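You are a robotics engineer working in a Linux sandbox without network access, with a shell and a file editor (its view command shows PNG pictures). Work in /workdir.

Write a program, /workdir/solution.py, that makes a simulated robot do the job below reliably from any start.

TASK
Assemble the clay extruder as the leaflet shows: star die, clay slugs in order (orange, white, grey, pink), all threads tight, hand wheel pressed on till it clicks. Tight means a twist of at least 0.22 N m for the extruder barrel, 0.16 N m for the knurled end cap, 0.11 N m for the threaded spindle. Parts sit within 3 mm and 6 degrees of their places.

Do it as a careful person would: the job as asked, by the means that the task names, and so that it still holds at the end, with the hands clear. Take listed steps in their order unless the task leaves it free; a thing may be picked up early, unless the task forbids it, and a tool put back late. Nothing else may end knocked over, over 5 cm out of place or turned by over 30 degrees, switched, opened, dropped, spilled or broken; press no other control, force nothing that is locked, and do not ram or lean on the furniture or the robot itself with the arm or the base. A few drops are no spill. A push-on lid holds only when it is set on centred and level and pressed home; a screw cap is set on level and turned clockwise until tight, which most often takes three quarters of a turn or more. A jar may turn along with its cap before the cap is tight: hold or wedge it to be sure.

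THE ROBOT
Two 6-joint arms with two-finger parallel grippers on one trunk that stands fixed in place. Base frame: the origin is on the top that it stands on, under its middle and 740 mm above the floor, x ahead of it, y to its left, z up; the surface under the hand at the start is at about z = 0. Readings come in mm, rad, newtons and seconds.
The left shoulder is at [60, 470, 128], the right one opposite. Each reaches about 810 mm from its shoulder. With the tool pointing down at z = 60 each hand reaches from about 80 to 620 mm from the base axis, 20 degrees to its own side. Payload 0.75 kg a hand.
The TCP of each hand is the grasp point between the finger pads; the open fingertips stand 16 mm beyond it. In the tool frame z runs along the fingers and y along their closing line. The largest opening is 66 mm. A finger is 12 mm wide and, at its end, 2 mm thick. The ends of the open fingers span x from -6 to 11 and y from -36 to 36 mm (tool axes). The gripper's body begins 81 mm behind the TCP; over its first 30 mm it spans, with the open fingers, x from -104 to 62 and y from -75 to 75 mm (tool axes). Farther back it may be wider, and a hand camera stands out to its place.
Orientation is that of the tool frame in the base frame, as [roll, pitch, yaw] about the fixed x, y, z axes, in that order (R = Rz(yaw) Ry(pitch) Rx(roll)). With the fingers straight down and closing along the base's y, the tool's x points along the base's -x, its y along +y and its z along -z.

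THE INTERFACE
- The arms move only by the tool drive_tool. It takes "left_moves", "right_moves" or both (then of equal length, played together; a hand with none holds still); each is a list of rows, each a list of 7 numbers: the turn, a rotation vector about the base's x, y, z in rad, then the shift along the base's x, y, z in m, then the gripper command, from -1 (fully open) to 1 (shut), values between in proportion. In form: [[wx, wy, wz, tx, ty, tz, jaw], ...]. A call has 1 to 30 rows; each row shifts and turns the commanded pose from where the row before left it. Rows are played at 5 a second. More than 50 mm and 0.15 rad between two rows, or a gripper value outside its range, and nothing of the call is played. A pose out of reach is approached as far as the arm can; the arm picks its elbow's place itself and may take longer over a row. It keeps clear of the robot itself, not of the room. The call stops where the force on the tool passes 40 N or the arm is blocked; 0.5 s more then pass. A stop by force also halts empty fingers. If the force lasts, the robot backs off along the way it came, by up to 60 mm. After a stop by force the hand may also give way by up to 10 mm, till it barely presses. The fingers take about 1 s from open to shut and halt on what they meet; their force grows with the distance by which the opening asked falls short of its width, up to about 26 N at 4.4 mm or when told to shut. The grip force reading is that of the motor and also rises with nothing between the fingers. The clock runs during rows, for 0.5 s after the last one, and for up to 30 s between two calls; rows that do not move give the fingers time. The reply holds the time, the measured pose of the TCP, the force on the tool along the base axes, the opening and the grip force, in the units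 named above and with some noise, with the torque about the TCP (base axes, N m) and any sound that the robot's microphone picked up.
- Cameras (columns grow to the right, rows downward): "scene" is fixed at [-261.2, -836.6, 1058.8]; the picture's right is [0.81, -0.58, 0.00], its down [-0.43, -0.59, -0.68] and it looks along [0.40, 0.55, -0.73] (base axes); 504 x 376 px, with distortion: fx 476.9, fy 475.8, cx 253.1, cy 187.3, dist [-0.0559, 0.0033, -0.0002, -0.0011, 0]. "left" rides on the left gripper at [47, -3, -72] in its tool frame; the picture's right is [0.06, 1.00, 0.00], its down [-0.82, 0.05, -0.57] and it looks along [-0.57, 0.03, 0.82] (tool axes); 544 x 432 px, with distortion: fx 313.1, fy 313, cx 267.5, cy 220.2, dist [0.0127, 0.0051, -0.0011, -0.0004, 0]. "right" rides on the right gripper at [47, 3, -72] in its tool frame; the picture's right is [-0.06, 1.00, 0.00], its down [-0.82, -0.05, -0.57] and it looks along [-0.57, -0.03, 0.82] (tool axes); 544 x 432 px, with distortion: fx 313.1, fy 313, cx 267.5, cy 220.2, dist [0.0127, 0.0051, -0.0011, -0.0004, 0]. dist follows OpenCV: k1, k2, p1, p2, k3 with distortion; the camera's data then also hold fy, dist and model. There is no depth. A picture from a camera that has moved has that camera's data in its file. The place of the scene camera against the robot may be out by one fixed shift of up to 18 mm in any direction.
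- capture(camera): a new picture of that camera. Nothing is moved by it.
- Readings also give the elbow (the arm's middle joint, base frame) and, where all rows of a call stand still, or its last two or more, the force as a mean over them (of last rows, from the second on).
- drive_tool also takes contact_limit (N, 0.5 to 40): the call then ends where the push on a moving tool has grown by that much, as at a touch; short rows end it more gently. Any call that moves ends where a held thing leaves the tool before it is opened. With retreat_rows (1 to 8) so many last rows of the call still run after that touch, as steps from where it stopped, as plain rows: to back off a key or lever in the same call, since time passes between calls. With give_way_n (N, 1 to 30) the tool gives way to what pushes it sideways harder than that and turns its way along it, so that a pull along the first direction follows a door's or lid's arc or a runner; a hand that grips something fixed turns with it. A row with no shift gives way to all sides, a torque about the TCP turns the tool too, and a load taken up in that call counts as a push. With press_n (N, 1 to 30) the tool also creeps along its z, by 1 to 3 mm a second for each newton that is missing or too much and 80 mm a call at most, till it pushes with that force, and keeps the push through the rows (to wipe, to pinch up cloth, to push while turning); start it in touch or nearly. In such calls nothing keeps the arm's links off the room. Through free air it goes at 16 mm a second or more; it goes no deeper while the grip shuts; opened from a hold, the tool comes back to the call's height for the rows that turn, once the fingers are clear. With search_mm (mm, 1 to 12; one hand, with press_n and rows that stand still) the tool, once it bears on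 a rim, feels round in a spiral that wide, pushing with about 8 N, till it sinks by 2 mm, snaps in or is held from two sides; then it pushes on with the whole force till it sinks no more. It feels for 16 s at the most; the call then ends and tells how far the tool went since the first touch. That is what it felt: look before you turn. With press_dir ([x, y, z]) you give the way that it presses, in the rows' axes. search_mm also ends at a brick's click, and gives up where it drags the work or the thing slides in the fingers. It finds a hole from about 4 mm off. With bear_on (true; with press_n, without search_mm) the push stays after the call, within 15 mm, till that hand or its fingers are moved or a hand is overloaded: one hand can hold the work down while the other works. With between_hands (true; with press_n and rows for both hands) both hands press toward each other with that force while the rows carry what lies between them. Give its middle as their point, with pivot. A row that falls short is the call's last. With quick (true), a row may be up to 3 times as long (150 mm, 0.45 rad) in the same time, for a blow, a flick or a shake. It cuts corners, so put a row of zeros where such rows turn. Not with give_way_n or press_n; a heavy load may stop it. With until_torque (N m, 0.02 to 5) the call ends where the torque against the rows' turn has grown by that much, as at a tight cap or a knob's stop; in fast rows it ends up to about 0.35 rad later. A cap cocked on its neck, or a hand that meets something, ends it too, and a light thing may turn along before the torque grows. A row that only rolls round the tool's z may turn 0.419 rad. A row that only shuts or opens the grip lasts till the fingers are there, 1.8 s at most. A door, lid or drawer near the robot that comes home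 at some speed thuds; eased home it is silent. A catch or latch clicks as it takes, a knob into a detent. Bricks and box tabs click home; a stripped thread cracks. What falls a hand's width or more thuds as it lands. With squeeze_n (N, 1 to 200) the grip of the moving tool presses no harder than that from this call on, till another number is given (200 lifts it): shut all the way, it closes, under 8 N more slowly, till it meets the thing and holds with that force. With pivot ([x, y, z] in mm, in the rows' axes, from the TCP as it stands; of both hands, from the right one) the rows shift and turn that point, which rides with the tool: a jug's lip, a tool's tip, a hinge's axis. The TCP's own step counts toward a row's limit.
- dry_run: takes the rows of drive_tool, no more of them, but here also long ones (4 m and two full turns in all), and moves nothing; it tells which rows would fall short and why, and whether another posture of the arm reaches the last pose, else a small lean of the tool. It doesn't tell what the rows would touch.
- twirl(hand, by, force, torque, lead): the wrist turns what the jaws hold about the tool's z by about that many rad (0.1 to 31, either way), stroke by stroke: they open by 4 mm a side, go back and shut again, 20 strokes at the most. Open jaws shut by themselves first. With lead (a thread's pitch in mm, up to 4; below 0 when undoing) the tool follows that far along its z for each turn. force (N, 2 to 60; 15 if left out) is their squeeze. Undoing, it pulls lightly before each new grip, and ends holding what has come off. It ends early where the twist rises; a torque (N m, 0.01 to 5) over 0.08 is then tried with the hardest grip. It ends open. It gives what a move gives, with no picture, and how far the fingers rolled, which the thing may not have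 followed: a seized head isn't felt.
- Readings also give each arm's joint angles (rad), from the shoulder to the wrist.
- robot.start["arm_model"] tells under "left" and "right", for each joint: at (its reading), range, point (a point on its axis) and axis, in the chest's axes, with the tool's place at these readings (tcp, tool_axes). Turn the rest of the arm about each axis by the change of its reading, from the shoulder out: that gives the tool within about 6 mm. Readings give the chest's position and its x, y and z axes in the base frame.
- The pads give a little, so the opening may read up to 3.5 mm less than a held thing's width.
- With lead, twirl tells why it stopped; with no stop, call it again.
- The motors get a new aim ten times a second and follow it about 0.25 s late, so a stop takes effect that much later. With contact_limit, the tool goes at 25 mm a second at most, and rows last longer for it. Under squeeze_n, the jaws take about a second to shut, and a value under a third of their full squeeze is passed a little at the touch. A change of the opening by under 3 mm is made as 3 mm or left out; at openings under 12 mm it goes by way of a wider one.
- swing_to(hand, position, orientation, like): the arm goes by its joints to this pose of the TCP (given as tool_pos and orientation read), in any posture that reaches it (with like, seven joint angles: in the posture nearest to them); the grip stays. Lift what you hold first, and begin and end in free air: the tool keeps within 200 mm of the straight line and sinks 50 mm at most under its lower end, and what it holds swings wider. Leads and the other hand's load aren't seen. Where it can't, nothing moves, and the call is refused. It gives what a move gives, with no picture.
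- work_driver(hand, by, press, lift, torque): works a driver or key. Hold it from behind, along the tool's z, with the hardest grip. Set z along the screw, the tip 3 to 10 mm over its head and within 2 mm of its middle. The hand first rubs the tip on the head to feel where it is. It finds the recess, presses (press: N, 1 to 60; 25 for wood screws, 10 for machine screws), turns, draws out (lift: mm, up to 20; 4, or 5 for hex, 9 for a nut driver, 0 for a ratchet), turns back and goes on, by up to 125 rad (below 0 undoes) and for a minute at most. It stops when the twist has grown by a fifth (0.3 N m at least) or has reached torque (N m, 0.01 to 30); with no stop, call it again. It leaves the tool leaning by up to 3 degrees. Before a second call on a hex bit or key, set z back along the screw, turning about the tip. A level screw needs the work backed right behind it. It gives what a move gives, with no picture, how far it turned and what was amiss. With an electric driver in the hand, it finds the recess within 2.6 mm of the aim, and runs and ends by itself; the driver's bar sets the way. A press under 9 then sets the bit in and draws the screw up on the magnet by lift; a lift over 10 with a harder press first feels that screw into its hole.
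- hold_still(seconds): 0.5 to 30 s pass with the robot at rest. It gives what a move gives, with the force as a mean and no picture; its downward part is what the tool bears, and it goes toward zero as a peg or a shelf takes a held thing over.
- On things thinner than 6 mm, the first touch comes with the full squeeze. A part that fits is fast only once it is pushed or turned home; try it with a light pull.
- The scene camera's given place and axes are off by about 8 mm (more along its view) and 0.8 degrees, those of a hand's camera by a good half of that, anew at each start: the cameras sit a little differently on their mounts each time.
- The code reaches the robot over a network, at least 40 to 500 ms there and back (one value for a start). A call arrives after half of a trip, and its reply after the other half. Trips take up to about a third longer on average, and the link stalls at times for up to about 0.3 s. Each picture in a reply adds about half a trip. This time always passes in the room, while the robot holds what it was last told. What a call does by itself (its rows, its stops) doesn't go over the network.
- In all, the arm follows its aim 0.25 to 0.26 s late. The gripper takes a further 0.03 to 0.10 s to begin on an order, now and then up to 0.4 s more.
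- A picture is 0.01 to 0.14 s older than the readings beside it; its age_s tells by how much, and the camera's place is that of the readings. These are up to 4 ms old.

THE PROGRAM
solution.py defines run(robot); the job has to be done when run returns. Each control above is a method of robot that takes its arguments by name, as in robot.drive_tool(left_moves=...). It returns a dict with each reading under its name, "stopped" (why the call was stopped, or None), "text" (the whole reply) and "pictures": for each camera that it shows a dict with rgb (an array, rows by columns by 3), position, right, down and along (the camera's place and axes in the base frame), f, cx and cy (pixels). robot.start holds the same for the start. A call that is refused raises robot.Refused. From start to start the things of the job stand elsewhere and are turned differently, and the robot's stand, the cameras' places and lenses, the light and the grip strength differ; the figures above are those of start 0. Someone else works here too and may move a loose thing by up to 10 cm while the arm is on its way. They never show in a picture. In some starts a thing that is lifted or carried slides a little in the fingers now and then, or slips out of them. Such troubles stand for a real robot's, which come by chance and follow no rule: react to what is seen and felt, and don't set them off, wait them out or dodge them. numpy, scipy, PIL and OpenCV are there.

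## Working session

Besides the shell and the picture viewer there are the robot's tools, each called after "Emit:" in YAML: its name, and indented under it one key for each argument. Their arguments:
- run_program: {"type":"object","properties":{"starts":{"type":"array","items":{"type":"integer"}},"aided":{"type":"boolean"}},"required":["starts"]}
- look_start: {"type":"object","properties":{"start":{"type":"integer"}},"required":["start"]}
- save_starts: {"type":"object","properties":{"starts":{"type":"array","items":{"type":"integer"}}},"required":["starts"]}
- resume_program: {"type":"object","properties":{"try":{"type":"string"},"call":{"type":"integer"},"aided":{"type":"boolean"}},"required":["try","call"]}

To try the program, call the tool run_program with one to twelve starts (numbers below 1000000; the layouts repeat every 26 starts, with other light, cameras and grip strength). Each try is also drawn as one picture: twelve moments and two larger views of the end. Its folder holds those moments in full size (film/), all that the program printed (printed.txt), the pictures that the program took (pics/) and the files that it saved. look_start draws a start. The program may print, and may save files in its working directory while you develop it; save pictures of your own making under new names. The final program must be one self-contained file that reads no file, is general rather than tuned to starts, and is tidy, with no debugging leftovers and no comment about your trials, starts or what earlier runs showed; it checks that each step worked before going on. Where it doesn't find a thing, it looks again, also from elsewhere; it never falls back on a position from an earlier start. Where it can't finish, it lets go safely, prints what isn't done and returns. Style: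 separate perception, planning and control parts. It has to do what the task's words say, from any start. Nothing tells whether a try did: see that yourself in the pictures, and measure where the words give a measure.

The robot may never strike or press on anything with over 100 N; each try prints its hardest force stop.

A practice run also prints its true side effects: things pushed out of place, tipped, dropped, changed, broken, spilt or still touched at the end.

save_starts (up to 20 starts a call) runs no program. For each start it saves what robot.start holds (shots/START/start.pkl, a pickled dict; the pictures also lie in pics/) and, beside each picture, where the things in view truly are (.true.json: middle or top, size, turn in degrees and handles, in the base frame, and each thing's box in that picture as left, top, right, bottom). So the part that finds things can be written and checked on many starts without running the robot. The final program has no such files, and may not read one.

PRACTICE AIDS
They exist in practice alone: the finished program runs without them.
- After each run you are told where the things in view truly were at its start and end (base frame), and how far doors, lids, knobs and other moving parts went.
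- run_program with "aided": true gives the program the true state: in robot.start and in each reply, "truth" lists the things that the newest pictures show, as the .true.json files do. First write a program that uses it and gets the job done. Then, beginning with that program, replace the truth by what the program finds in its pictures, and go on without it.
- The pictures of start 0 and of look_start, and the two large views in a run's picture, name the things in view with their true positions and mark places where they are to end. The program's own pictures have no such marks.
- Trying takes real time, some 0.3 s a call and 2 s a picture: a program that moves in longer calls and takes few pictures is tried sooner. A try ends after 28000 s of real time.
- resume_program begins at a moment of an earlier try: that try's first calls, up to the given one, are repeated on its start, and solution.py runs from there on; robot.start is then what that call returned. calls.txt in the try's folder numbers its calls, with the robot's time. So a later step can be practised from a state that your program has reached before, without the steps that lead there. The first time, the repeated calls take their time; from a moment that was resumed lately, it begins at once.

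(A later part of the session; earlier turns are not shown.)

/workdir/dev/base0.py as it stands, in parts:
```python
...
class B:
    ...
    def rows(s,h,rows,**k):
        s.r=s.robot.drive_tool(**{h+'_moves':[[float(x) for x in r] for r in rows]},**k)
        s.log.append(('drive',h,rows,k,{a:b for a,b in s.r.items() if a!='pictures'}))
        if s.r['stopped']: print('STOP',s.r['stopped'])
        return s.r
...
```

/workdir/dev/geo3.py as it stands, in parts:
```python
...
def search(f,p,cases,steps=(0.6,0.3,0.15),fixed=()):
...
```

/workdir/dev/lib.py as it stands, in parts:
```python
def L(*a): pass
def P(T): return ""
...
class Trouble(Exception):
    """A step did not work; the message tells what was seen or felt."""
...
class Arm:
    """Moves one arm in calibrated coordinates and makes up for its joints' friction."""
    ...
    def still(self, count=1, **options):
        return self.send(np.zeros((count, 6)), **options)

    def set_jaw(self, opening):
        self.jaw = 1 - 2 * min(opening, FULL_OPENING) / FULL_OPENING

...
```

```bash
cd /workdir/dev; ls; cat harness.py 2>/dev/null | head -150; cat build.py
```

```text
a1.py
a2.py
a3.py
a4.py
a5.py
a6.py
a7.py
b1.py
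b2.py
b3.py
b4.py
b5.py
ba.py
ba2.py
base0.py
build.py
c.py
c1.py
c2.py
chk.py
data.py
devlog.py
e1.py
e2.py
e3.py
e4.py
e5.py
e_tmp.py
ed.py
fing.py
fing2.py
fit.py
g4.py
g5.py
geo.py
geo2.py
geo3.py
harness.py
kin.py
lib.py
log.txt
m.py
mon.sh
mont.py
off.py
q1.py
q2.py
q3.py
q4.py
q5.py
sfm.py
sm.py
src
src_ctx10a
src_ctx11a
src_ctx12a
src_ctx3
src_ctx5
src_ctx7
src_ctx8a
src_ctx9a
ss.py
stats.py
t1.py
t10.py
t11.py
t12.py
t13.py
t14.py
t2.py
t20.py
t21.py
t22.py
t3.py
t4.py
t5.py
t6.py
t7.py
t8.py
t9.py
tc.py
tc2.py
td.py
tp.py
u1.py
u2.py
x1.py
x2.py
x3.py
x4.py
x5.py
x6.py
x7.py
x8.py
y1.py
z1.py
import pickle, os, sys, time, traceback
np.set_printoptions(precision=2,suppress=True,linewidth=250)
_LOG=open('log.txt','a')
RESUME=None; STOP=None
def L(*a): print(*a,file=_LOG,flush=True)
SHORT={'cast extruder stand':'stand','six-sided die holder':'holder','orange clay slug':'orange slug','white clay slug':'white slug','grey clay slug':'grey slug','pink clay slug':'pink slug','extruder piston':'piston','extruder barrel':'barrel','knurled end cap':'cap','threaded spindle':'spindle','hand wheel':'wheel','extruder ware board':'board','spindle block':'block','clay extruder leaflet':'leaflet'}
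class Spy:
    def __init__(s,robot,n=0):
        s.r=robot; s.n=n; s.start=robot.start; s.Refused=robot.Refused; s.truth={}; s.note(robot.start); s.raw=open('raw.txt','a')
    def note(s,rep):
        t=rep.get('truth') or []
        for th in (t if isinstance(t,list) else t['things']):
            n=SHORT.get(th['name'],th['name']); old=s.truth.get(n); th['call']=s.n; s.truth[n]=th
            job=s.__dict__.get('job')
            if old and job and n in job.scene.poses and n not in job.scene.assembled and np.linalg.norm(np.array(old['centre'])-th['centre'])>4 and np.linalg.norm(job.scene.middle(n)-th['centre'])>14:
                L('  TRUTH MOVED',n,old['centre'],old['tilt'],'->',th['centre'],th['tilt'],'calls',old['call'],s.n)
    def __getattr__(s,k):
        if k.startswith('__'): raise AttributeError(k)
        f=getattr(s.r,k)
        def g(**kw):
            rep=f(**kw); s.n+=1; s.note(rep); s.last=rep
            opts={a:b for a,b in kw.items() if not a.endswith('_moves')}
            print('#',s.n,k,opts,[(a,len(b)) for a,b in kw.items() if a.endswith('_moves')],file=s.raw); print(rep.get('text'),file=s.raw,flush=True)
            if rep.get('stopped') and 'torque grew' not in rep['stopped']: L('  #%d'%s.n,k,opts,'STOPPED',rep['stopped'])
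            if rep.get('heard'): L('  #%d'%s.n,'HEARD',rep['heard'])
            return rep
        return g
def save(job,label):
    d=dict(job.__dict__); d['robot']=None; d['fitter']=job.fitter.side; d['scene']=job.scene.__dict__
    d['arms']={s:a.__dict__|{'kin':a.kin.__dict__,'robot':None,'reply':{k:v for k,v in a.reply.items() if k!='pictures'}} for s,a in job.arms.items()}
    pickle.dump((job.robot.n,d,job.robot.truth),open(label+'.ck','wb'))
    L('CHECKPOINT',label,'call',job.robot.n,'t',job.fitter.reply.get('time_s'),'cpu %.0f'%time.process_time(),time.strftime('%X'))
def restore(robot,path):
    n,d,truth=pickle.load(open('/workdir/runs/'+path+'.ck','rb')); robot.n=n; robot.truth=truth
    def mk(c,dd): o=c.__new__(c); o.__dict__.update(dd); return o
    job=mk(Assembly,d); job.robot=robot; job.scene=mk(Scene,d['scene'])
    if isinstance(job.scene.ends_known,set): job.scene.ends_known={}
    job.arms={s:mk(Arm,a) for s,a in d['arms'].items()}; job.fitter=job.arms[d['fitter']]
    for a in job.arms.values(): a.kin=mk(Kinematics,a.kin); a.robot=robot
    return job
TRIES=5
def dev_job(job):
    job.done=0
    if RESUME: job=restore(job.robot,RESUME)
    job.robot.job=job
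    return job
class Enough(BaseException): pass
def dev_done(job,words):
    job.done+=1; save(job,'s%02d'%job.done); L('DONE',words)
    if STOP and job.done>=STOP: job.attempt=lambda *a: False
def dev_end(job):
    L('END',{n:(t['centre'],t['tilt']) for n,t in job.robot.truth.items() if n in PARTS},'t',job.fitter.reply.get('time_s'))
def P(T): return '%s tilt %.1f yaw %.1f'%(np.round(T[:3,3],1),np.degrees(min(tilt_of(T),np.pi-tilt_of(T))),np.degrees(yaw_of(T)))
_N=[0]
def pic_of(view): return dict(rgb=view.rgb,f=view.focal[0],fy=view.focal[1],cx=view.middle[0]+.5,cy=view.middle[1]+.5,dist=view.dist)
def show(view,items,label):
    _N[0]+=1; pic=pic_of(view); pic['rgb']=cv2.imencode('.png',view.rgb)[1]
    pickle.dump((label,pic,view.kin.__dict__,view.read_joints,view.opening,[(next((n for n in SHAPES if SHAPES[n] is s),None),T) for s,T in items],dict(_TRUTH[0])),open('v%03d_%s.pkl'%(_N[0],label.replace(' ','_')),'wb'))
_TRUTH=[{}]
def keep_views(job,views,label):
    _N[0]+=1; out=[]
    for v in views:
        pic=pic_of(v); pic['rgb']=cv2.imencode('.png',v.rgb)[1]; out.append((job.arm_of(v.kin).side,pic,v.read_joints,v.opening))
    start={k:v for k,v in job.robot.start.items() if k!='pictures'}
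    pickle.dump((start,out,{s:a.kin.__dict__ for s,a in job.arms.items()},job.scene.__dict__,job.robot.truth),open('w%03d_%s.pkl'%(_N[0],label),'wb'))
def report(job,names):
    sc=job.scene; truth=job.robot.truth
    d={n:sc.middle(n)-truth[n]['centre'] for n in sc.poses if n in truth and n in TINTS and n!='leaflet'}
    sh=np.median(list(d.values()),0)*[1,1,0] if d else 0
    L('FOUND shift',sh,'; '.join('%s %s'%(n,'MISSING' if n not in sc.poses else 'q%.2f %s'%(sc.quality.get(n,0),'' if n in d and np.linalg.norm(d[n]-sh)<3.5 else '!!%s at %s'%(np.round(d[n]-sh) if n in d else '',np.round(sc.middle(n))))) for n in names))
def tr(job,n):
    _TRUTH[0]=job.robot.truth; t=job.robot.truth.get(n)
    return '' if not t else 'T%s y%d t%d %s%s'%([int(c) for c in t['centre']],t['yaw'],t['tilt'],[int(c) for c in t['foot_top_z']],'' if t['call']>=job.robot.n-1 else ' old')
def rd(arm): return 'tool %s F %s M %s op %.1f'%(P(arm.tool),arm.reply.get(arm.side+'_mean force',arm.reply[arm.side+'_force']),arm.reply[arm.side+'_moment'],arm.opening)
import sys,glob
# build.py              final build (no #DEV lines)
# build.py dev [RESUME=..] [STOP=n] [file.py ...]   with harness
txt=''.join(open(f).read() for f in sorted(glob.glob('/workdir/dev/src/*.py')))
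open('/workdir/dev/lib.py','w').write('def L(*a): pass\ndef P(T): return ""\n'+txt)
if not sys.argv[1:]: txt=''.join(l for l in txt.splitlines(True) if not l.rstrip().endswith('#DEV'))
else:
    txt+='\n\n'+open('/workdir/dev/harness.py').read()
    for a in sys.argv[2:]:
        if a.endswith('.py'): txt+='\n\n'+open(a).read()
        else: k,v=a.split('='); txt+='\n%s=%s\n'%(k,v if v.isdigit() else repr(v))
open('/workdir/solution.py','w').write(txt)
```

```bash
cd /workdir/dev; cat > inj.py <<'E'
TRIES=8
_RNG=[None]; _DROPS={}
_send=Arm.send
def send(self,rows,**options):
    if _RNG[0] is None: _RNG[0]=np.random.default_rng(int(abs(sum(self.robot.start['left_tool_pos']))*1000)+int(time.time()))
    rng=_RNG[0]; rows=np.array(rows)
    if self.load and not options and np.linalg.norm(rows[:,3:],axis=1).sum()>0.03 and _DROPS.get(self.load,0)<(2 if self.load in ('wheel','holder','cap','spindle') else 1) and rng.random()<0.22:
        _DROPS[self.load]=_DROPS.get(self.load,0)+1
        k=rng.integers(1,len(rows)+1); name=self.load
        _send(self,rows[:k]); L('INJECT',name,P(self.carried))
        self.load=None; self.set_jaw(self.opening+8); self.still(4); self.set_jaw(0); self.still(4)
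        raise Trouble(f"the {name} was dropped on purpose")
    return _send(self,rows,**options)
Arm.send=send
E
python3 build.py dev inj.py
```

```text
(no output)
```

Emit:
run_program:
  starts: [0,1,2,3,4,5,6,7]
  aided: true

```text
start 0: the program ran to its end; ended at 1615 s after 713 calls; force stops 0; side effects: none; picture: runs/061_start0/film.png
truly, at the start (base frame, mm): cast extruder stand middle [300.0, -148.0, 31.0], turned -98.0 degrees; six-sided die holder middle [240.0, 126.0, 27.0], turned -90.0 degrees; star die middle [141.0, 134.0, 9.0], turned 88.0 degrees; orange clay slug middle [144.0, -110.0, 13.0], turned -38.0 degrees; white clay slug middle [195.0, -402.0, 17.0], turned 18.0 degrees; grey clay slug middle [99.0, -22.0, 8.0], turned -73.0 degrees; pink clay slug middle [458.0, -50.0, 17.0], turned -152.0 degrees; extruder piston middle [281.0, -404.0, 18.0], turned 66.0 degrees; extruder barrel middle [342.0, 75.0, 26.0], turned 73.0 degrees; knurled end cap middle [436.0, -115.0, 21.0], turned -55.0 degrees; threaded spindle middle [397.0, -413.0, 20.0], turned -68.0 degrees; hand wheel middle [396.0, 279.0, 19.0], turned -14.0 degrees; extruder ware board middle [320.0, -35.0, 5.0], turned -90.0 degrees; spindle block middle [389.0, -305.0, 32.0], turned -90.0 degrees; clay extruder leaflet middle [594.0, -50.0, 133.0], turned -90.0 degrees; sealed red paint pot middle [616.0, -477.0, 31.0], turned -78.0 degrees
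truly, at the end (base frame, mm): cast extruder stand middle [300.0, -148.0, 31.0], turned -98.0 degrees; six-sided die holder middle [301.0, -148.0, 55.0], turned -98.0 degrees; star die middle [141.0, 134.0, 9.0], turned 88.0 degrees; orange clay slug middle [144.0, -110.0, 13.0], turned -38.0 degrees; white clay slug middle [195.0, -402.0, 17.0], turned 18.0 degrees; grey clay slug middle [99.0, -22.0, 8.0], turned -73.0 degrees; pink clay slug middle [458.0, -50.0, 17.0], turned -152.0 degrees; extruder piston middle [281.0, -404.0, 18.0], turned 66.0 degrees; extruder barrel middle [270.0, 85.0, 26.0], turned 76.0 degrees; knurled end cap middle [436.0, -115.0, 21.0], turned -55.0 degrees; threaded spindle middle [397.0, -413.0, 20.0], turned -68.0 degrees; hand wheel middle [396.0, 279.0, 19.0], turned -14.0 degrees; spindle block middle [389.0, -305.0, 32.0], turned -90.0 degrees; square die middle [241.0, 291.0, 14.0], turned -90.0 degrees; sealed red paint pot middle [616.0, -477.0, 31.0], turned -78.0 degrees; terracotta pinch bowl middle [616.0, 453.0, 26.0], turned -90.0 degrees
Trouble with 'seat the die holder': the holder was dropped on purpose
Trouble with 'seat the die holder': the holder was dropped on purpose
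Trouble with 'seat the die holder': the holder cannot be seen
Trouble with 'seat the die holder': the holder cannot be seen
Trouble with 'seat the die holder': the holder cannot be seen
Trouble with 'seat the die holder': the holder cannot be seen
Trouble with 'seat the die holder': the holder cannot be seen
Trouble with 'seat the die holder': the holder cannot be seen
Not done: seat the die holder; put the star die in; screw the barrel tight; put the orange slug in; put the white slug in; put the grey slug in; put the pink slug in; put the piston in; screw the cap tight; screw the spindle tight; press the hand wheel on

start 1: the program ran to its end; ended at 3159 s after 1450 calls; force stops 0; side effects: none; picture: runs/061_start1/film.png
truly, at the start (base frame, mm): cast extruder stand middle [351.0, 0.0, 31.0], turned -90.0 degrees; six-sided die holder middle [291.0, 160.0, 27.0], turned -90.0 degrees; star die middle [219.0, 27.0, 14.0], turned 110.0 degrees; orange clay slug middle [113.0, 28.0, 8.0], turned -164.0 degrees; white clay slug middle [138.0, -38.0, 8.0], turned -15.0 degrees; grey clay slug middle [305.0, -112.0, 17.0], turned 60.0 degrees; pink clay slug middle [489.0, -102.0, 17.0], turned 38.0 degrees; extruder piston middle [328.0, -202.0, 18.0], turned -93.0 degrees; extruder barrel middle [385.0, 112.0, 26.0], turned -105.0 degrees; knurled end cap middle [365.0, -135.0, 21.0], turned -178.0 degrees; threaded spindle middle [374.0, -240.0, 20.0], turned -100.0 degrees; hand wheel middle [378.0, 294.0, 19.0], turned 15.0 degrees; spindle block middle [441.0, -270.0, 32.0], turned -90.0 degrees; extruder ware board middle [371.0, 0.0, 5.0], turned -90.0 degrees; square die middle [291.0, 325.0, 14.0], turned -90.0 degrees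; clay extruder leaflet middle [644.0, 0.0, 133.0], turned -90.0 degrees
truly, at the end (base frame, mm): cast extruder stand middle [281.0, -105.0, 31.0], turned -89.0 degrees; six-sided die holder middle [281.0, -105.0, 55.0], turned -89.0 degrees; extruder barrel middle [281.0, -105.0, 110.0], turned 161.0 degrees; knurled end cap middle [281.0, -105.0, 159.0], turned -110.0 degrees; threaded spindle middle [281.0, -105.0, 200.0], turned -6.0 degrees; hand wheel middle [281.0, -105.0, 252.0], turned -76.0 degrees; square die middle [290.0, 324.0, 14.0], turned -90.0 degrees; spindle block middle [439.0, -272.0, 32.0], turned -90.0 degrees; terracotta pinch bowl middle [666.0, 503.0, 26.0], turned -90.0 degrees
Trouble with 'bring the stand within reach': the barrel was dropped on purpose
Trouble with 'bring the stand within reach': the cap was dropped on purpose
Trouble with 'bring the stand within reach': the cap was dropped on purpose
Trouble with 'seat the die holder': the holder was dropped on purpose
Trouble with 'seat the die holder': the holder was dropped on purpose
Trouble with 'screw the barrel tight': the barrel slipped out of the right hand
Trouble with 'put the orange slug in': the orange slug was dropped on purpose
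Trouble with 'put the white slug in': the white slug was dropped on purpose
Trouble with 'put the grey slug in': the grey slug is not in the barrel
Trouble with 'put the piston in': the piston was dropped on purpose
Trouble with 'put the piston in': the piston has caught in the mouth of the barrel
Trouble with 'press the hand wheel on': the wheel was dropped on purpose
Trouble with 'press the hand wheel on': the wheel slipped out of the right hand
Trouble with 'press the hand wheel on': the wheel was dropped on purpose
The extruder is assembled.

start 2: the program ran to its end; ended at 2897 s after 1297 calls; force stops 0; side effects: none; picture: runs/061_start2/film.png
truly, at the start (base frame, mm): cast extruder stand middle [442.0, -42.0, 31.0], turned 91.0 degrees; six-sided die holder middle [291.0, 160.0, 27.0], turned -90.0 degrees; star die middle [307.0, -50.0, 14.0], turned -29.0 degrees; orange clay slug middle [128.0, 4.0, 8.0], turned 129.0 degrees; white clay slug middle [242.0, -374.0, 17.0], turned 95.0 degrees; grey clay slug middle [124.0, -255.0, 8.0], turned -117.0 degrees; pink clay slug middle [373.0, -193.0, 17.0], turned 6.0 degrees; extruder piston middle [341.0, -240.0, 18.0], turned -90.0 degrees; extruder barrel middle [385.0, 195.0, 26.0], turned -31.0 degrees; knurled end cap middle [474.0, -170.0, 21.0], turned -115.0 degrees; threaded spindle middle [386.0, -322.0, 20.0], turned 82.0 degrees; hand wheel middle [371.0, 277.0, 19.0], turned -156.0 degrees; extruder ware board middle [371.0, 0.0, 5.0], turned -90.0 degrees; spindle block middle [441.0, -270.0, 32.0], turned -90.0 degrees; square die middle [291.0, 325.0, 14.0], turned -90.0 degrees; clay extruder leaflet middle [644.0, 0.0, 133.0], turned -90.0 degrees
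truly, at the end (base frame, mm): cast extruder stand middle [273.0, -99.0, 31.0], turned 80.0 degrees; six-sided die holder middle [273.0, -99.0, 55.0], turned -97.0 degrees; orange clay slug middle [273.0, -99.0, 156.0], turned 102.0 degrees; white clay slug middle [241.0, -375.0, 17.0], turned 95.0 degrees; extruder piston middle [340.0, -241.0, 18.0], turned -90.0 degrees; extruder barrel middle [273.0, -99.0, 110.0], turned -174.0 degrees; threaded spindle middle [385.0, -323.0, 20.0], turned 69.0 degrees; hand wheel middle [370.0, 276.0, 19.0], turned -156.0 degrees; square die middle [290.0, 324.0, 14.0], turned -90.0 degrees; spindle block middle [440.0, -271.0, 32.0], turned -90.0 degrees; terracotta pinch bowl middle [666.0, 503.0, 26.0], turned -90.0 degrees; sealed red paint pot middle [666.0, -427.0, 31.0], turned -78.0 degrees
Trouble with 'bring the stand within reach': the star die was dropped on purpose
Trouble with 'seat the die holder': the holder was dropped on purpose
Trouble with 'seat the die holder': the holder was dropped on purpose
Trouble with 'screw the barrel tight': the barrel was dropped on purpose
Trouble with 'put the orange slug in': the orange slug was dropped on purpose
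Trouble with 'put the orange slug in': the orange slug slipped out of the right hand
Trouble with 'put the orange slug in': the orange slug slipped out of the right hand
Trouble with 'put the orange slug in': the orange slug slipped out of the right hand
Trouble with 'put the orange slug in': the orange slug slipped out of the right hand
Trouble with 'put the orange slug in': the orange slug slipped out of the right hand
Trouble with 'put the orange slug in': the orange slug has caught in the mouth of the barrel
Trouble with 'put the orange slug in': the orange slug has caught in the mouth of the barrel
Not done: put the orange slug in; put the white slug in; put the grey slug in; put the pink slug in; put the piston in; screw the cap tight; screw the spindle tight; press the hand wheel on

start 3: the program ran to its end; ended at 3364 s after 1690 calls; force stops 0; side effects: none; picture: runs/061_start3/film.png
truly, at the start (base frame, mm): cast extruder stand middle [351.0, 0.0, 31.0], turned -90.0 degrees; six-sided die holder middle [291.0, 160.0, 27.0], turned -90.0 degrees; star die middle [235.0, 294.0, 14.0], turned 85.0 degrees; orange clay slug middle [297.0, -108.0, 17.0], turned -175.0 degrees; white clay slug middle [221.0, -77.0, 17.0], turned 49.0 degrees; grey clay slug middle [208.0, -262.0, 17.0], turned -169.0 degrees; pink clay slug middle [371.0, -130.0, 17.0], turned 77.0 degrees; extruder piston middle [327.0, -287.0, 18.0], turned 103.0 degrees; extruder barrel middle [439.0, 105.0, 26.0], turned 8.0 degrees; knurled end cap middle [452.0, 5.0, 21.0], turned 93.0 degrees; threaded spindle middle [379.0, -306.0, 20.0], turned -92.0 degrees; hand wheel middle [448.0, 221.0, 19.0], turned -113.0 degrees; extruder ware board middle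 [371.0, 0.0, 5.0], turned -90.0 degrees; spindle block middle [441.0, -270.0, 32.0], turned -90.0 degrees; clay extruder leaflet middle [644.0, 0.0, 133.0], turned -90.0 degrees; square die middle [291.0, 325.0, 14.0], turned -90.0 degrees
truly, at the end (base frame, mm): cast extruder stand middle [319.0, -164.0, 31.0], turned -93.0 degrees; six-sided die holder middle [319.0, -164.0, 55.0], turned -150.0 degrees; extruder barrel middle [319.0, -164.0, 110.0], turned 106.0 degrees; knurled end cap middle [319.0, -164.0, 160.0], turned 28.0 degrees; threaded spindle middle [319.0, -164.0, 208.0], turned 127.0 degrees; hand wheel middle [447.0, 220.0, 19.0], turned -113.0 degrees; square die middle [290.0, 324.0, 14.0], turned -90.0 degrees; spindle block middle [439.0, -272.0, 32.0], turned -90.0 degrees; sealed red paint pot middle [666.0, -427.0, 31.0], turned -78.0 degrees
Trouble with 'bring the stand within reach': the orange slug was dropped on purpose
Trouble with 'bring the stand within reach': the barrel was dropped on purpose
Trouble with 'seat the die holder': the holder slipped out of the right hand
Trouble with 'put the star die in': the star die was dropped on purpose
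Trouble with 'put the white slug in': the white slug was dropped on purpose
Trouble with 'put the grey slug in': the grey slug is not in the barrel
Trouble with 'put the grey slug in': the grey slug was dropped on purpose
Trouble with 'put the pink slug in': the pink slug was dropped on purpose
Trouble with 'put the piston in': the piston was dropped on purpose
The piston went into the barrel, but is not seen to lie flat at its seat.
Trouble with 'screw the cap tight': the cap was dropped on purpose
Trouble with 'screw the spindle tight': the spindle slipped out of the right hand
Trouble with 'screw the spindle tight': stopped in row 1 (right hand): the held thing left the tool; the commanded pose is now the measured one
Trouble with 'screw the spindle tight': the spindle was dropped on purpose
Trouble with 'screw the spindle tight': the spindle jams 7 mm above its seat
Trouble with 'screw the spindle tight': the spindle jams 7 mm above its seat
Trouble with 'screw the spindle tight': the spindle jams 7 mm above its seat
Trouble with 'screw the spindle tight': the spindle jams 7 mm above its seat
Trouble with 'screw the spindle tight': the spindle jams 7 mm above its seat
Not done: screw the spindle tight; press the hand wheel on

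start 4: the program ran to its end; ended at 3230 s after 1704 calls; force stops 0; side effects: none; picture: runs/061_start4/film.png
truly, at the start (base frame, mm): cast extruder stand middle [292.0, -84.0, 31.0], turned -69.0 degrees; six-sided die holder middle [83.0, -43.0, 18.0], turned -9.0 degrees; star die middle [165.0, 240.0, 14.0], turned -169.0 degrees; orange clay slug middle [174.0, -126.0, 17.0], turned 127.0 degrees; white clay slug middle [259.0, -235.0, 17.0], turned -174.0 degrees; grey clay slug middle [240.0, -412.0, 17.0], turned -76.0 degrees; pink clay slug middle [447.0, -128.0, 17.0], turned 2.0 degrees; extruder piston middle [291.0, -290.0, 18.0], turned -90.0 degrees; extruder barrel middle [398.0, 95.0, 26.0], turned -70.0 degrees; knurled end cap middle [418.0, -68.0, 21.0], turned -24.0 degrees; threaded spindle middle [310.0, -429.0, 20.0], turned -93.0 degrees; hand wheel middle [344.0, 270.0, 19.0], turned 144.0 degrees; extruder ware board middle [321.0, -50.0, 5.0], turned -90.0 degrees; spindle block middle [391.0, -320.0, 32.0], turned -90.0 degrees; square die middle [241.0, 275.0, 14.0], turned -90.0 degrees; clay extruder leaflet middle [594.0, -50.0, 133.0], turned -90.0 degrees
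truly, at the end (base frame, mm): cast extruder stand middle [272.0, -116.0, 31.0], turned -66.0 degrees; six-sided die holder middle [272.0, -116.0, 55.0], turned -66.0 degrees; pink clay slug middle [271.0, -116.0, 130.0], turned -2.0 degrees; extruder piston middle [291.0, -290.0, 18.0], turned -90.0 degrees; extruder barrel middle [272.0, -116.0, 110.0], turned -27.0 degrees; knurled end cap middle [418.0, -68.0, 21.0], turned -24.0 degrees; threaded spindle middle [310.0, -429.0, 20.0], turned -93.0 degrees; hand wheel middle [344.0, 270.0, 19.0], turned 144.0 degrees; spindle block middle [391.0, -320.0, 32.0], turned -90.0 degrees; square die middle [241.0, 275.0, 14.0], turned -90.0 degrees; terracotta pinch bowl middle [616.0, 453.0, 26.0], turned -90.0 degrees; sealed red paint pot middle [616.0, -477.0, 31.0], turned -78.0 degrees; sealed green paint pot middle [641.0, -397.0, 31.0], turned -78.0 degrees
Trouble with 'seat the die holder': the holder was dropped on purpose
Trouble with 'seat the die holder': the holder was dropped on purpose
Trouble with 'put the star die in': the star die was dropped on purpose
Trouble with 'screw the barrel tight': the barrel was dropped on purpose
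Trouble with 'screw the barrel tight': the barrel slipped out of the right hand
Trouble with 'put the orange slug in': the orange slug was dropped on purpose
Trouble with 'put the white slug in': the white slug was dropped on purpose
Trouble with 'put the grey slug in': the grey slug is not in the barrel
The grey slug went into the barrel, but is not seen to lie flat at its seat.
Trouble with 'put the pink slug in': the pink slug was dropped on purpose
Trouble with 'put the pink slug in': the pink slug is not in the barrel
Trouble with 'put the pink slug in': the pink slug is not in the barrel
Trouble with 'put the pink slug in': the pink slug is not in the barrel
Trouble with 'put the pink slug in': the pink slug is not in the barrel
Trouble with 'put the pink slug in': the pink slug is not in the barrel
Trouble with 'put the pink slug in': the pink slug is not in the barrel
Trouble with 'put the pink slug in': the pink slug is not in the barrel
Not done: put the pink slug in; put the piston in; screw the cap tight; screw the spindle tight; press the hand wheel on

start 5: the program ran to its end; ended at 2082 s after 762 calls; force stops 0; side effects: none; picture: runs/061_start5/film.png
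truly, at the start (base frame, mm): cast extruder stand middle [351.0, -50.0, 31.0], turned -90.0 degrees; six-sided die holder middle [291.0, 110.0, 27.0], turned -90.0 degrees; star die middle [233.0, 102.0, 14.0], turned 100.0 degrees; orange clay slug middle [159.0, -120.0, 8.0], turned 34.0 degrees; white clay slug middle [233.0, -178.0, 17.0], turned 13.0 degrees; grey clay slug middle [261.0, -247.0, 17.0], turned -54.0 degrees; pink clay slug middle [476.0, -40.0, 17.0], turned -57.0 degrees; extruder piston middle [336.0, -250.0, 18.0], turned 142.0 degrees; extruder barrel middle [440.0, 57.0, 26.0], turned -155.0 degrees; knurled end cap middle [406.0, -167.0, 21.0], turned -46.0 degrees; threaded spindle middle [528.0, -297.0, 14.0], turned 40.0 degrees; hand wheel middle [484.0, 231.0, 19.0], turned -153.0 degrees; extruder ware board middle [371.0, -50.0, 5.0], turned -90.0 degrees; spindle block middle [441.0, -320.0, 32.0], turned -90.0 degrees; clay extruder leaflet middle [644.0, -50.0, 133.0], turned -90.0 degrees
truly, at the end (base frame, mm): cast extruder stand middle [333.0, -149.0, 31.0], turned -92.0 degrees; six-sided die holder middle [333.0, -149.0, 55.0], turned -152.0 degrees; star die middle [233.0, 101.0, 14.0], turned 100.0 degrees; orange clay slug middle [159.0, -120.0, 8.0], turned 34.0 degrees; white clay slug middle [233.0, -179.0, 17.0], turned 13.0 degrees; grey clay slug middle [261.0, -248.0, 17.0], turned -54.0 degrees; pink clay slug middle [476.0, -41.0, 17.0], turned -57.0 degrees; extruder piston middle [336.0, -251.0, 18.0], turned 142.0 degrees; extruder barrel middle [417.0, 46.0, 26.0], turned -155.0 degrees; knurled end cap middle [328.0, -341.0, 21.0], turned -53.0 degrees; threaded spindle middle [527.0, -297.0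, 14.0], turned 43.0 degrees; hand wheel middle [484.0, 230.0, 19.0], turned -153.0 degrees; spindle block middle [441.0, -321.0, 32.0], turned -90.0 degrees; square die middle [291.0, 274.0, 14.0], turned -90.0 degrees; sealed red paint pot middle [666.0, -477.0, 31.0], turned -78.0 degrees; terracotta pinch bowl middle [666.0, 453.0, 26.0], turned -90.0 degrees
Trouble with 'seat the die holder': the holder was dropped on purpose
Trouble with 'seat the die holder': the holder was dropped on purpose
Trouble with 'seat the die holder': the holder cannot be seen
Trouble with 'seat the die holder': the holder cannot be seen
Trouble with 'seat the die holder': the holder cannot be seen
Trouble with 'seat the die holder': the holder cannot be seen
Trouble with 'seat the die holder': the holder cannot be seen
Trouble with 'seat the die holder': the holder cannot be seen
Not done: seat the die holder; put the star die in; screw the barrel tight; put the orange slug in; put the white slug in; put the grey slug in; put the pink slug in; put the piston in; screw the cap tight; screw the spindle tight; press the hand wheel on

start 6: the program ran to its end; ended at 2921 s after 1220 calls; force stops 0; side effects: gun barrel on the floor; gun grey on the floor; picture: runs/061_start6/film.png
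truly, at the start (base frame, mm): cast extruder stand middle [384.0, -4.0, 31.0], turned -11.0 degrees; six-sided die holder middle [291.0, 160.0, 27.0], turned -90.0 degrees; orange clay slug middle [325.0, -363.0, 17.0], turned 116.0 degrees; white clay slug middle [244.0, -221.0, 17.0], turned -128.0 degrees; grey clay slug middle [148.0, -31.0, 8.0], turned 121.0 degrees; pink clay slug middle [501.0, -91.0, 17.0], turned -34.0 degrees; extruder piston middle [329.0, -212.0, 18.0], turned -15.0 degrees; extruder barrel middle [505.0, 43.0, 26.0], turned -32.0 degrees; knurled end cap middle [409.0, -164.0, 21.0], turned -15.0 degrees; threaded spindle middle [440.0, -376.0, 20.0], turned -26.0 degrees; hand wheel middle [365.0, 282.0, 19.0], turned 21.0 degrees; extruder ware board middle [371.0, 0.0, 5.0], turned -90.0 degrees; spindle block middle [441.0, -270.0, 32.0], turned -90.0 degrees; clay extruder leaflet middle [644.0, 0.0, 133.0], turned -90.0 degrees
truly, at the end (base frame, mm): cast extruder stand middle [279.0, -112.0, 31.0], turned -12.0 degrees; six-sided die holder middle [279.0, -112.0, 55.0], turned -131.0 degrees; star die middle [279.0, -112.0, 59.0], turned 105.0 degrees; orange clay slug middle [324.0, -364.0, 17.0], turned 116.0 degrees; white clay slug middle [243.0, -222.0, 17.0], turned -128.0 degrees; pink clay slug middle [500.0, -92.0, 17.0], turned -34.0 degrees; extruder piston middle [328.0, -213.0, 18.0], turned -15.0 degrees; knurled end cap middle [408.0, -165.0, 21.0], turned -15.0 degrees; threaded spindle middle [440.0, -376.0, 20.0], turned -16.0 degrees; hand wheel middle [364.0, 281.0, 19.0], turned 21.0 degrees; square die middle [290.0, 324.0, 14.0], turned -90.0 degrees; spindle block middle [440.0, -271.0, 32.0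], turned -90.0 degrees; terracotta pinch bowl middle [666.0, 503.0, 26.0], turned -90.0 degrees; sealed red paint pot middle [666.0, -427.0, 31.0], turned -78.0 degrees
Trouble with 'seat the die holder': the holder was dropped on purpose
Trouble with 'seat the die holder': the fingers closed to 0 mm, which is not the width of the holder
Trouble with 'seat the die holder': the holder was dropped on purpose
Trouble with 'put the star die in': the star die slipped out of the left hand
Trouble with 'put the star die in': the star die was dropped on purpose
Trouble with 'screw the barrel tight': the barrel was dropped on purpose
Trouble with 'screw the barrel tight': the barrel is not on the holder
Trouble with 'screw the barrel tight': the barrel is not on the holder
Trouble with 'screw the barrel tight': the barrel is not on the holder
Trouble with 'screw the barrel tight': the barrel is not on the holder
Trouble with 'screw the barrel tight': the barrel is not on the holder
Trouble with 'screw the barrel tight': the barrel is not on the holder
Trouble with 'screw the barrel tight': the barrel is not on the holder
Not done: screw the barrel tight; put the orange slug in; put the white slug in; put the grey slug in; put the pink slug in; put the piston in; screw the cap tight; screw the spindle tight; press the hand wheel on

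start 7: the program ran to its end; ended at 2696 s after 1343 calls; force stops 0; side effects: gun orange on the floor; picture: runs/061_start7/film.png
truly, at the start (base frame, mm): cast extruder stand middle [351.0, 0.0, 31.0], turned -90.0 degrees; six-sided die holder middle [291.0, 160.0, 27.0], turned -90.0 degrees; star die middle [202.0, 274.0, 12.0], turned 112.0 degrees; orange clay slug middle [188.0, -48.0, 13.0], turned -87.0 degrees; white clay slug middle [298.0, -176.0, 17.0], turned -107.0 degrees; grey clay slug middle [146.0, -125.0, 8.0], turned 125.0 degrees; pink clay slug middle [495.0, 60.0, 17.0], turned 142.0 degrees; extruder piston middle [351.0, -326.0, 18.0], turned -176.0 degrees; extruder barrel middle [478.0, -36.0, 26.0], turned -148.0 degrees; knurled end cap middle [472.0, -153.0, 21.0], turned -18.0 degrees; threaded spindle middle [534.0, -265.0, 16.0], turned 18.0 degrees; hand wheel middle [439.0, 334.0, 19.0], turned -96.0 degrees; extruder ware board middle [371.0, 0.0, 5.0], turned -90.0 degrees; spindle block middle [441.0, -270.0, 32.0], turned -90.0 degrees; square die middle [291.0, 325.0, 14.0], turned -90.0 degrees; clay extruder leaflet middle [644.0, 0.0, 133.0], turned -90.0 degrees
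truly, at the end (base frame, mm): cast extruder stand middle [298.0, -155.0, 31.0], turned -89.0 degrees; six-sided die holder middle [298.0, -156.0, 55.0], turned -148.0 degrees; white clay slug middle [282.0, -303.0, 17.0], turned -126.0 degrees; grey clay slug middle [184.0, -161.0, 8.0], turned 171.0 degrees; pink clay slug middle [495.0, 59.0, 17.0], turned 142.0 degrees; extruder piston middle [351.0, -327.0, 18.0], turned -176.0 degrees; extruder barrel middle [298.0, -156.0, 110.0], turned -180.0 degrees; knurled end cap middle [472.0, -154.0, 21.0], turned -18.0 degrees; hand wheel middle [439.0, 333.0, 19.0], turned -96.0 degrees; square die middle [291.0, 324.0, 14.0], turned -90.0 degrees; spindle block middle [441.0, -271.0, 32.0], turned -90.0 degrees; sealed red paint pot middle [666.0, -427.0, 31.0], turned -78.0 degrees; terracotta pinch bowl middle [666.0, 503.0, 26.0], turned -90.0 degrees
Trouble with 'seat the die holder': the holder was dropped on purpose
Trouble with 'put the star die in': the star die was dropped on purpose
Trouble with 'screw the barrel tight': the barrel was dropped on purpose
Trouble with 'put the orange slug in': the orange slug was dropped on purpose
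Trouble with 'put the orange slug in': the orange slug is not in the barrel
Trouble with 'put the orange slug in': the orange slug is not in the barrel
Trouble with 'put the orange slug in': the orange slug is not in the barrel
Trouble with 'put the orange slug in': the orange slug is not in the barrel
Trouble with 'put the orange slug in': the orange slug is not in the barrel
Trouble with 'put the orange slug in': the orange slug is not in the barrel
Trouble with 'put the orange slug in': the orange slug is not in the barrel
Not done: put the orange slug in; put the white slug in; put the grey slug in; put the pink slug in; put the piston in; screw the cap tight; screw the spindle tight; press the hand wheel on
```

```bash
cd /workdir/dev; cat > t23.py <<'E'
import glob,re
rows=[]
for d in sorted(glob.glob('/workdir/runs/0[456]*')):
    try: ls=open(d+'/log.txt').read().splitlines(); raw=open(d+'/raw.txt').read()
    except: continue
    for i,l in enumerate(ls):
        if 'STOPPED' in l and 'left the tool' in l and i+1<len(ls) and 'slipped' in ' '.join(ls[i+1:i+3]):
            n=l.split()[0][1:]; side='left' if 'left hand' in l else 'right'
            m=re.search(r'# %s drive_tool(.*?)\n(.*?)\n# '%n,raw,re.S)
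            pos=re.search(side+r'_tool_pos\D*?(-?[\d.]+), (-?[\d.]+), (-?[\d.]+)',m.group(2)).groups() if m else None
            prev=[x for x in ls[:i] if not x.startswith(('    ','  #','  TRUTH'))][-1].split('[')[0].strip()[:22]
            name=re.search(r'the ([a-z ]+) slipped',' '.join(ls[i+1:i+3])).group(1).split('the ')[-1]
            rows.append((name,prev,pos,re.search(r'row \d+',l).group(0),m.group(1)[-8:] if m else '',d[14:]))
for r in sorted(rows): print(*r)
E
python3 t23.py
```

```text
barrel TURN OVER barrel ('303.3', '-157.1', '187.5') row 6 es', 6)] 052_start63
barrel gripped 32.3 26.0 held ('373.7', '128.9', '71.0') row 6 es', 6)] 049_start48
barrel gripped 32.6 24.5 held ('121.6', '-258.9', '67.9') row 6 es', 6)] 045_start33
barrel gripped 32.7 24.0 held ('169.9', '1.7', '128.9') row 6 es', 6)] 061_start1
barrel gripped 32.8 23.9 held ('494.8', '20.9', '69.9') row 6 es', 6)] 052_start72
barrel gripped 33.1 22.8 held ('174.1', '-59.5', '127.1') row 6 es', 6)] 052_start63
barrel gripped 33.1 25.1 held ('115.6', '-196.1', '74.2') row 6 es', 6)] 057_start79
barrel gripped 33.3 24.0 held ('355.3', '-231.0', '137.3') row 6 es', 6)] 061_start4
barrel gripped 33.4 25.7 held ('175.0', '-40.1', '128.4') row 6 es', 6)] 052_start67
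barrel gripped 33.6 24.3 held ('355.1', '150.3', '77.8') row 6 es', 6)] 059_start104
barrel gripped 33.6 25.7 held ('525.9', '16.5', '73.4') row 6 es', 6)] 045_start32
barrel gripped 33.7 23.0 held ('201.5', '15.8', '134.5') row 6 es', 6)] 060_start108
barrel in hand ('109.8', '3.9', '67.5') row 3 s', 12)] 040_start8
barrel in hand ('207.8', '-90.8', '222.6') row 7 s', 11)] 045_start34
barrel set down barrel as hel ('114.0', '-173.4', '125.6') row 26 s', 26)] 057_start79
barrel set down barrel standi ('168.3', '-68.6', '123.4') row 20 s', 23)] 052_start63
barrel set down barrel standi ('320.7', '98.3', '108.7') row 5 s', 21)] 059_start104
barrel set down barrel standi ('518.0', '-53.2', '96.4') row 5 s', 27)] 045_start32
cap gripped 44.1 18.8 held ('458.5', '-10.8', '68.0') row 6 es', 6)] 049_start43
cap gripped 44.4 18.2 held ('362.9', '-133.1', '69.4') row 5 es', 6)] 057_start79
cap in hand ('245.8', '-84.4', '214.8') row 6 s', 11)] 052_start64
cap in hand ('362.5', '-213.0', '199.3') row 5 s', 12)] 049_start41
cap set down cap standing ('330.7', '-205.6', '82.9') row 5 es', 9)] 049_start51
cap set down cap standing ('445.8', '-134.1', '141.8') row 5 s', 14)] 049_start43
grey slug in hand ('247.9', '-95.9', '188.3') row 6 es', 9)] 060_start114
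grey slug in hand ('253.1', '-138.7', '229.0') row 7 s', 11)] 059_start99
grey slug in hand ('254.0', '-173.9', '209.6') row 6 s', 11)] 060_start107
grey slug in hand ('291.6', '-131.2', '239.9') row 8 s', 12)] 052_start72
grey slug set down grey slug sta ('328.5', '-320.5', '96.0') row 7 s', 11)] 057_start79
holder gripped 41.8 17.8 held ('253.1', '41.8', '87.4') row 5 es', 6)] 052_start65
holder gripped 41.9 19.1 held ('272.5', '-268.3', '89.3') row 6 es', 6)] 049_start51
holder gripped 42.6 16.6 held ('133.1', '-15.0', '78.1') row 6 es', 6)] 052_start63
holder gripped 42.9 18.1 held ('247.0', '5.5', '87.2') row 5 es', 6)] 061_start3
holder gripped 43.3 18.0 held ('289.9', '108.6', '87.4') row 6 es', 6)] 052_start65
holder hex yaw 32.7 ('241.1', '-105.7', '150.5') row 6 es', 9)] 059_start103
holder set down holder lying ('229.2', '135.3', '99.0') row 5 s', 26)] 051_start41
orange slug NUDGE orange slug 21.3 ('276.7', '-102.5', '205.1') row 4 es', 6)] 061_start2
orange slug NUDGE orange slug 24.1 ('276.4', '-101.8', '198.7') row 4 es', 6)] 061_start2
orange slug NUDGE orange slug 24.5 ('277.1', '-102.1', '200.6') row 4 es', 6)] 061_start2
orange slug NUDGE orange slug 26.2 ('277.4', '-101.7', '198.2') row 4 es', 6)] 061_start2
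orange slug gripped 26.4 3.9 held ('242.1', '-67.0', '71.8') row 6 es', 6)] 040_start15
orange slug set down orange slug s ('148.7', '-173.8', '56.9') row 8 es', 8)] 060_start107
pink slug gripped 26.8 2.7 held ('290.3', '-276.3', '74.9') row 6 es', 6)] 058_start90
pink slug gripped 26.8 3.4 held ('380.6', '-258.3', '73.4') row 6 es', 6)] 059_start96
pink slug in hand ('268.0', '-127.2', '209.1') row 7 es', 9)] 060_start111
spindle gripped 26.7 26.6 held ('440.4', '-272.3', '178.7') row 7 es', 7)] 040_start15
spindle gripped 26.8 28.3 held ('363.0', '-336.3', '68.9') row 6 es', 6)] 052_start64
spindle gripped 26.9 28.1 held ('390.7', '-269.7', '181.2') row 6 es', 7)] 058_start86
spindle gripped 27.0 25.2 held ('443.1', '-275.9', '166.7') row 5 es', 7)] 060_start111
spindle gripped 27.1 23.8 held ('415.9', '-398.3', '67.6') row 6 es', 6)] 059_start103
spindle gripped 9.0 21.2 held ('375.5', '-327.0', '65.5') row 4 es', 4)] 061_start3
star die gripped 33.1 16.2 held ('246.4', '314.4', '72.0') row 6 es', 6)] 061_start6
star die gripped 33.3 12.9 held ('141.4', '28.8', '54.6') row 6 es', 6)] 049_start48
star die gripped 33.3 13.2 held ('139.7', '30.0', '55.1') row 6 es', 6)] 049_start48
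star die gripped 33.5 14.0 held ('249.8', '3.6', '67.1') row 6 es', 6)] 040_start3
star die in hand ('223.9', '-81.6', '97.2') row 10 s', 12)] 060_start112
star die in hand ('242.1', '-105.4', '126.1') row 7 es', 8)] 058_start91
star die in hand ('247.5', '-96.9', '124.8') row 7 es', 8)] 059_start103
star die set down star die stan ('170.3', '27.4', '48.3') row 19 s', 19)] 060_start111
wheel gripped 52.8 24.4 held ('193.3', '91.7', '74.2') row 6 es', 6)] 060_start112
wheel gripped 52.8 24.4 held ('448.0', '229.6', '54.3') row 6 es', 6)] 051_start29
wheel gripped 53.4 24.9 held ('127.1', '3.1', '61.4') row 6 es', 6)] 061_start1
wheel in hand ('129.6', '12.4', '20.1') row 10 s', 12)] 051_start50
wheel in hand ('153.6', '2.3', '38.0') row 4 es', 4)] 040_start20
white slug gripped 26.5 3.3 held ('179.2', '-344.5', '76.9') row 6 es', 6)] 058_start86
white slug gripped 26.7 3.8 held ('232.6', '-401.7', '73.2') row 6 es', 6)] 040_start21
```

```bash
cd /workdir/runs; grep -h "INJECT\|slipped" 061_start6/log.txt 061_start7/log.txt | cut -c1-150; awk '/DONE screw the barrel/{f=1} f' 061_start2/log.txt | grep -v "settle\|fits" | sed 's/q[0-9.]* !! at//g' | cut -c1-230 | head -42; ls 061_start2 | grep peek
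```

```text
INJECT holder [168.2  34.6  11.1] tilt 1.0 yaw -26.4
INJECT holder [107.8  12.6  10.6] tilt 0.9 yaw 36.0
TROUBLE put the star die in the star die slipped out of the left hand 
INJECT star die [242.4 315.5  13.2] tilt 0.1 yaw -24.0
INJECT barrel [248.7 -85.5  96. ] tilt 0.1 yaw 59.8
INJECT holder [151.8  20.1  30.2] tilt 0.3 yaw -26.7
INJECT star die [170.8  17.6   7.9] tilt 0.9 yaw 80.6
INJECT barrel [ 301.4 -153.3   78.4] tilt 0.5 yaw 45.6
INJECT orange slug [ 136.4 -117.1  266.1] tilt 41.8 yaw 35.8
DONE screw the barrel tight
hover orange slug right [130.7   4.6  77.7] tilt 1.2 yaw -95.8 seen [128.9   4.8  -1. ] tilt 0.0 yaw 84.0 moved [-0.41 -0.71 -0.21] q 0.67 T[128, 4, 8] y129 t0 [0, 16]
  gripped 26.2 5.8 held [ 0.7 -0.5 21.2] tilt 0.3 yaw 179.8 T[129, 4, 8] y129 t0 [0, 16]
  in hand [-0.9  0.1 19.7] tilt 1.5 yaw 179.6 [-0.02 -0.01 -1.  ] 0.76 opening 26.2 at [130.    3.3  38.3] tilt 2.7 yaw 84.7 T[130, 2, 48] y129 t1 [40, 57]
  in hand [-0.8  0.1 19.5] tilt 1.6 yaw 179.6 [-0.02 -0.01 -1.  ] 0.71 opening 26.2 at [236.2 -66.  183.5] tilt 0.2 yaw 59.9 T[236, -70, 193] y104 t2 [184, 201]
  aim barrel [273.7 -95.3  62.5] tilt 0.0 yaw 80.9 moved [-0.46  0.7  -0.46] 0.67 T[273, -99, 110] y-179 t0 [63, 158]
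  in hand [-0.8  0.1 19.4] tilt 1.6 yaw 179.6 [-0.03 -0.01 -1.  ] 0.71 opening 26.2 at [275.1 -94.4 174.2] tilt 0.7 yaw 60.0 T[274, -98, 183] y104 t2 [174, 191]
INJECT orange slug [268.2 -93.8 163.2] tilt 0.4 yaw 60.9
TROUBLE put the orange slug in the orange slug was dropped on purpose 
FOUND shift [2.75 4.84 0.  ] stand q0.53 ; block q1.10 ; cap q0.88 ; orange slug MISSING; pink slug q0.78 ; wheel q1.22 !![-4. -1.  0.] at [369. 280.  19.]; square die q0.90 !![-4. -1. -0.] at [288. 327.  14.]; piston q1.07 ; whit
FOUND shift [2.75 4.84 0.  ] orange slug MISSING
FOUND shift [2.75 4.84 0.  ] orange slug MISSING
  peek orange slug T[273, -99, 157] y96 t47 [138, 176]
  in tube orange slug [-0.5  1.  -5. ] 0.00
NUDGE orange slug 21.3 T[275, -97, 157] y98 t49 [138, 176]
  #608 drive_tool {} STOPPED stopped in row 4 (right hand): the held thing left the tool; the commanded pose is now the measured one
TROUBLE put the orange slug in the orange slug slipped out of the right hand 
FOUND shift [2.56 5.09 0.  ] stand q0.53 ; block q1.13 ; cap q0.91 ; orange slug MISSING; pink slug q0.78 ; wheel q1.22 !![-4. -1.  0.] at [369. 280.  19.]; square die q0.90 !![-4. -2. -0.] at [288. 327.  14.]; piston q1.06 ; whit
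FOUND shift [2.56 5.09 0.  ] orange slug MISSING
FOUND shift [2.56 5.09 0.  ] orange slug MISSING
  peek orange slug T[273, -100, 157] y98 t48 [137, 176]
  in tube orange slug [ 1. -1. -5.] 0.00
NUDGE orange slug 26.2 T[275, -99, 157] y98 t49 [138, 176]
  #723 drive_tool {} STOPPED stopped in row 4 (right hand): the held thing left the tool; the commanded pose is now the measured one
TROUBLE put the orange slug in the orange slug slipped out of the right hand 
FOUND shift [ 2.76  5.1  -0.  ] stand q0.53 ; block q1.12 ; cap q0.90 ; orange slug MISSING; pink slug q0.79 ; wheel q1.19 !![-4. -1. -0.] at [369. 280.  19.]; square die q0.88 !![-4. -2. -0.] at [288. 327.  14.]; piston q1.03 ; w
FOUND shift [ 2.76  5.1  -0.  ] orange slug MISSING
FOUND shift [ 2.76  5.1  -0.  ] orange slug MISSING
  peek orange slug T[273, -100, 157] y99 t49 [137, 176]
  in tube orange slug [  0.5  -3.  -22. ] 0.00
NUDGE orange slug 30.1 T[273, -100, 157] y99 t49 [138, 176]
TROUBLE put the orange slug in the orange slug slipped out of the right hand 
FOUND shift [ 2.6  5.  -0. ] stand q0.53 ; block q1.11 ; cap q0.90 ; orange slug MISSING; pink slug q0.79 ; wheel q1.22 !![-4. -1. -0.] at [369. 280.  19.]; square die q0.89 !![-4. -2. -1.] at [288. 327.  13.]; piston q1.04 ; whit
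FOUND shift [ 2.6  5.  -0. ] orange slug MISSING
FOUND shift [ 2.6  5.  -0. ] orange slug MISSING
  peek orange slug T[273, -100, 157] y99 t49 [138, 176]
  in tube orange slug [ 0.5  3.  -1. ] 0.00
NUDGE orange slug 24.5 T[275, -99, 157] y101 t51 [138, 176]
  #950 drive_tool {} STOPPED stopped in row 4 (right hand): the held thing left the tool; the commanded pose is now the measured one
TROUBLE put the orange slug in the orange slug slipped out of the right hand 
FOUND shift [2.82 5.04 0.  ] stand q0.53 ; block q1.12 ; cap q0.90 ; orange slug MISSING; pink slug q0.78 ; wheel q1.23 !![-4. -1. -0.] at [369. 280.  19.]; square die q0.87 !![-5. -2. -0.] at [288. 327.  14.]; piston q1.05 ; whit
FOUND shift [2.82 5.04 0.  ] orange slug MISSING
v029_peek_star_die.pkl
v070_peek_orange_slug.pkl
v074_peek_orange_slug.pkl
v078_peek_orange_slug.pkl
v082_peek_orange_slug.pkl
v086_peek_orange_slug.pkl
v090_peek_orange_slug.pkl
v094_peek_orange_slug.pkl
```

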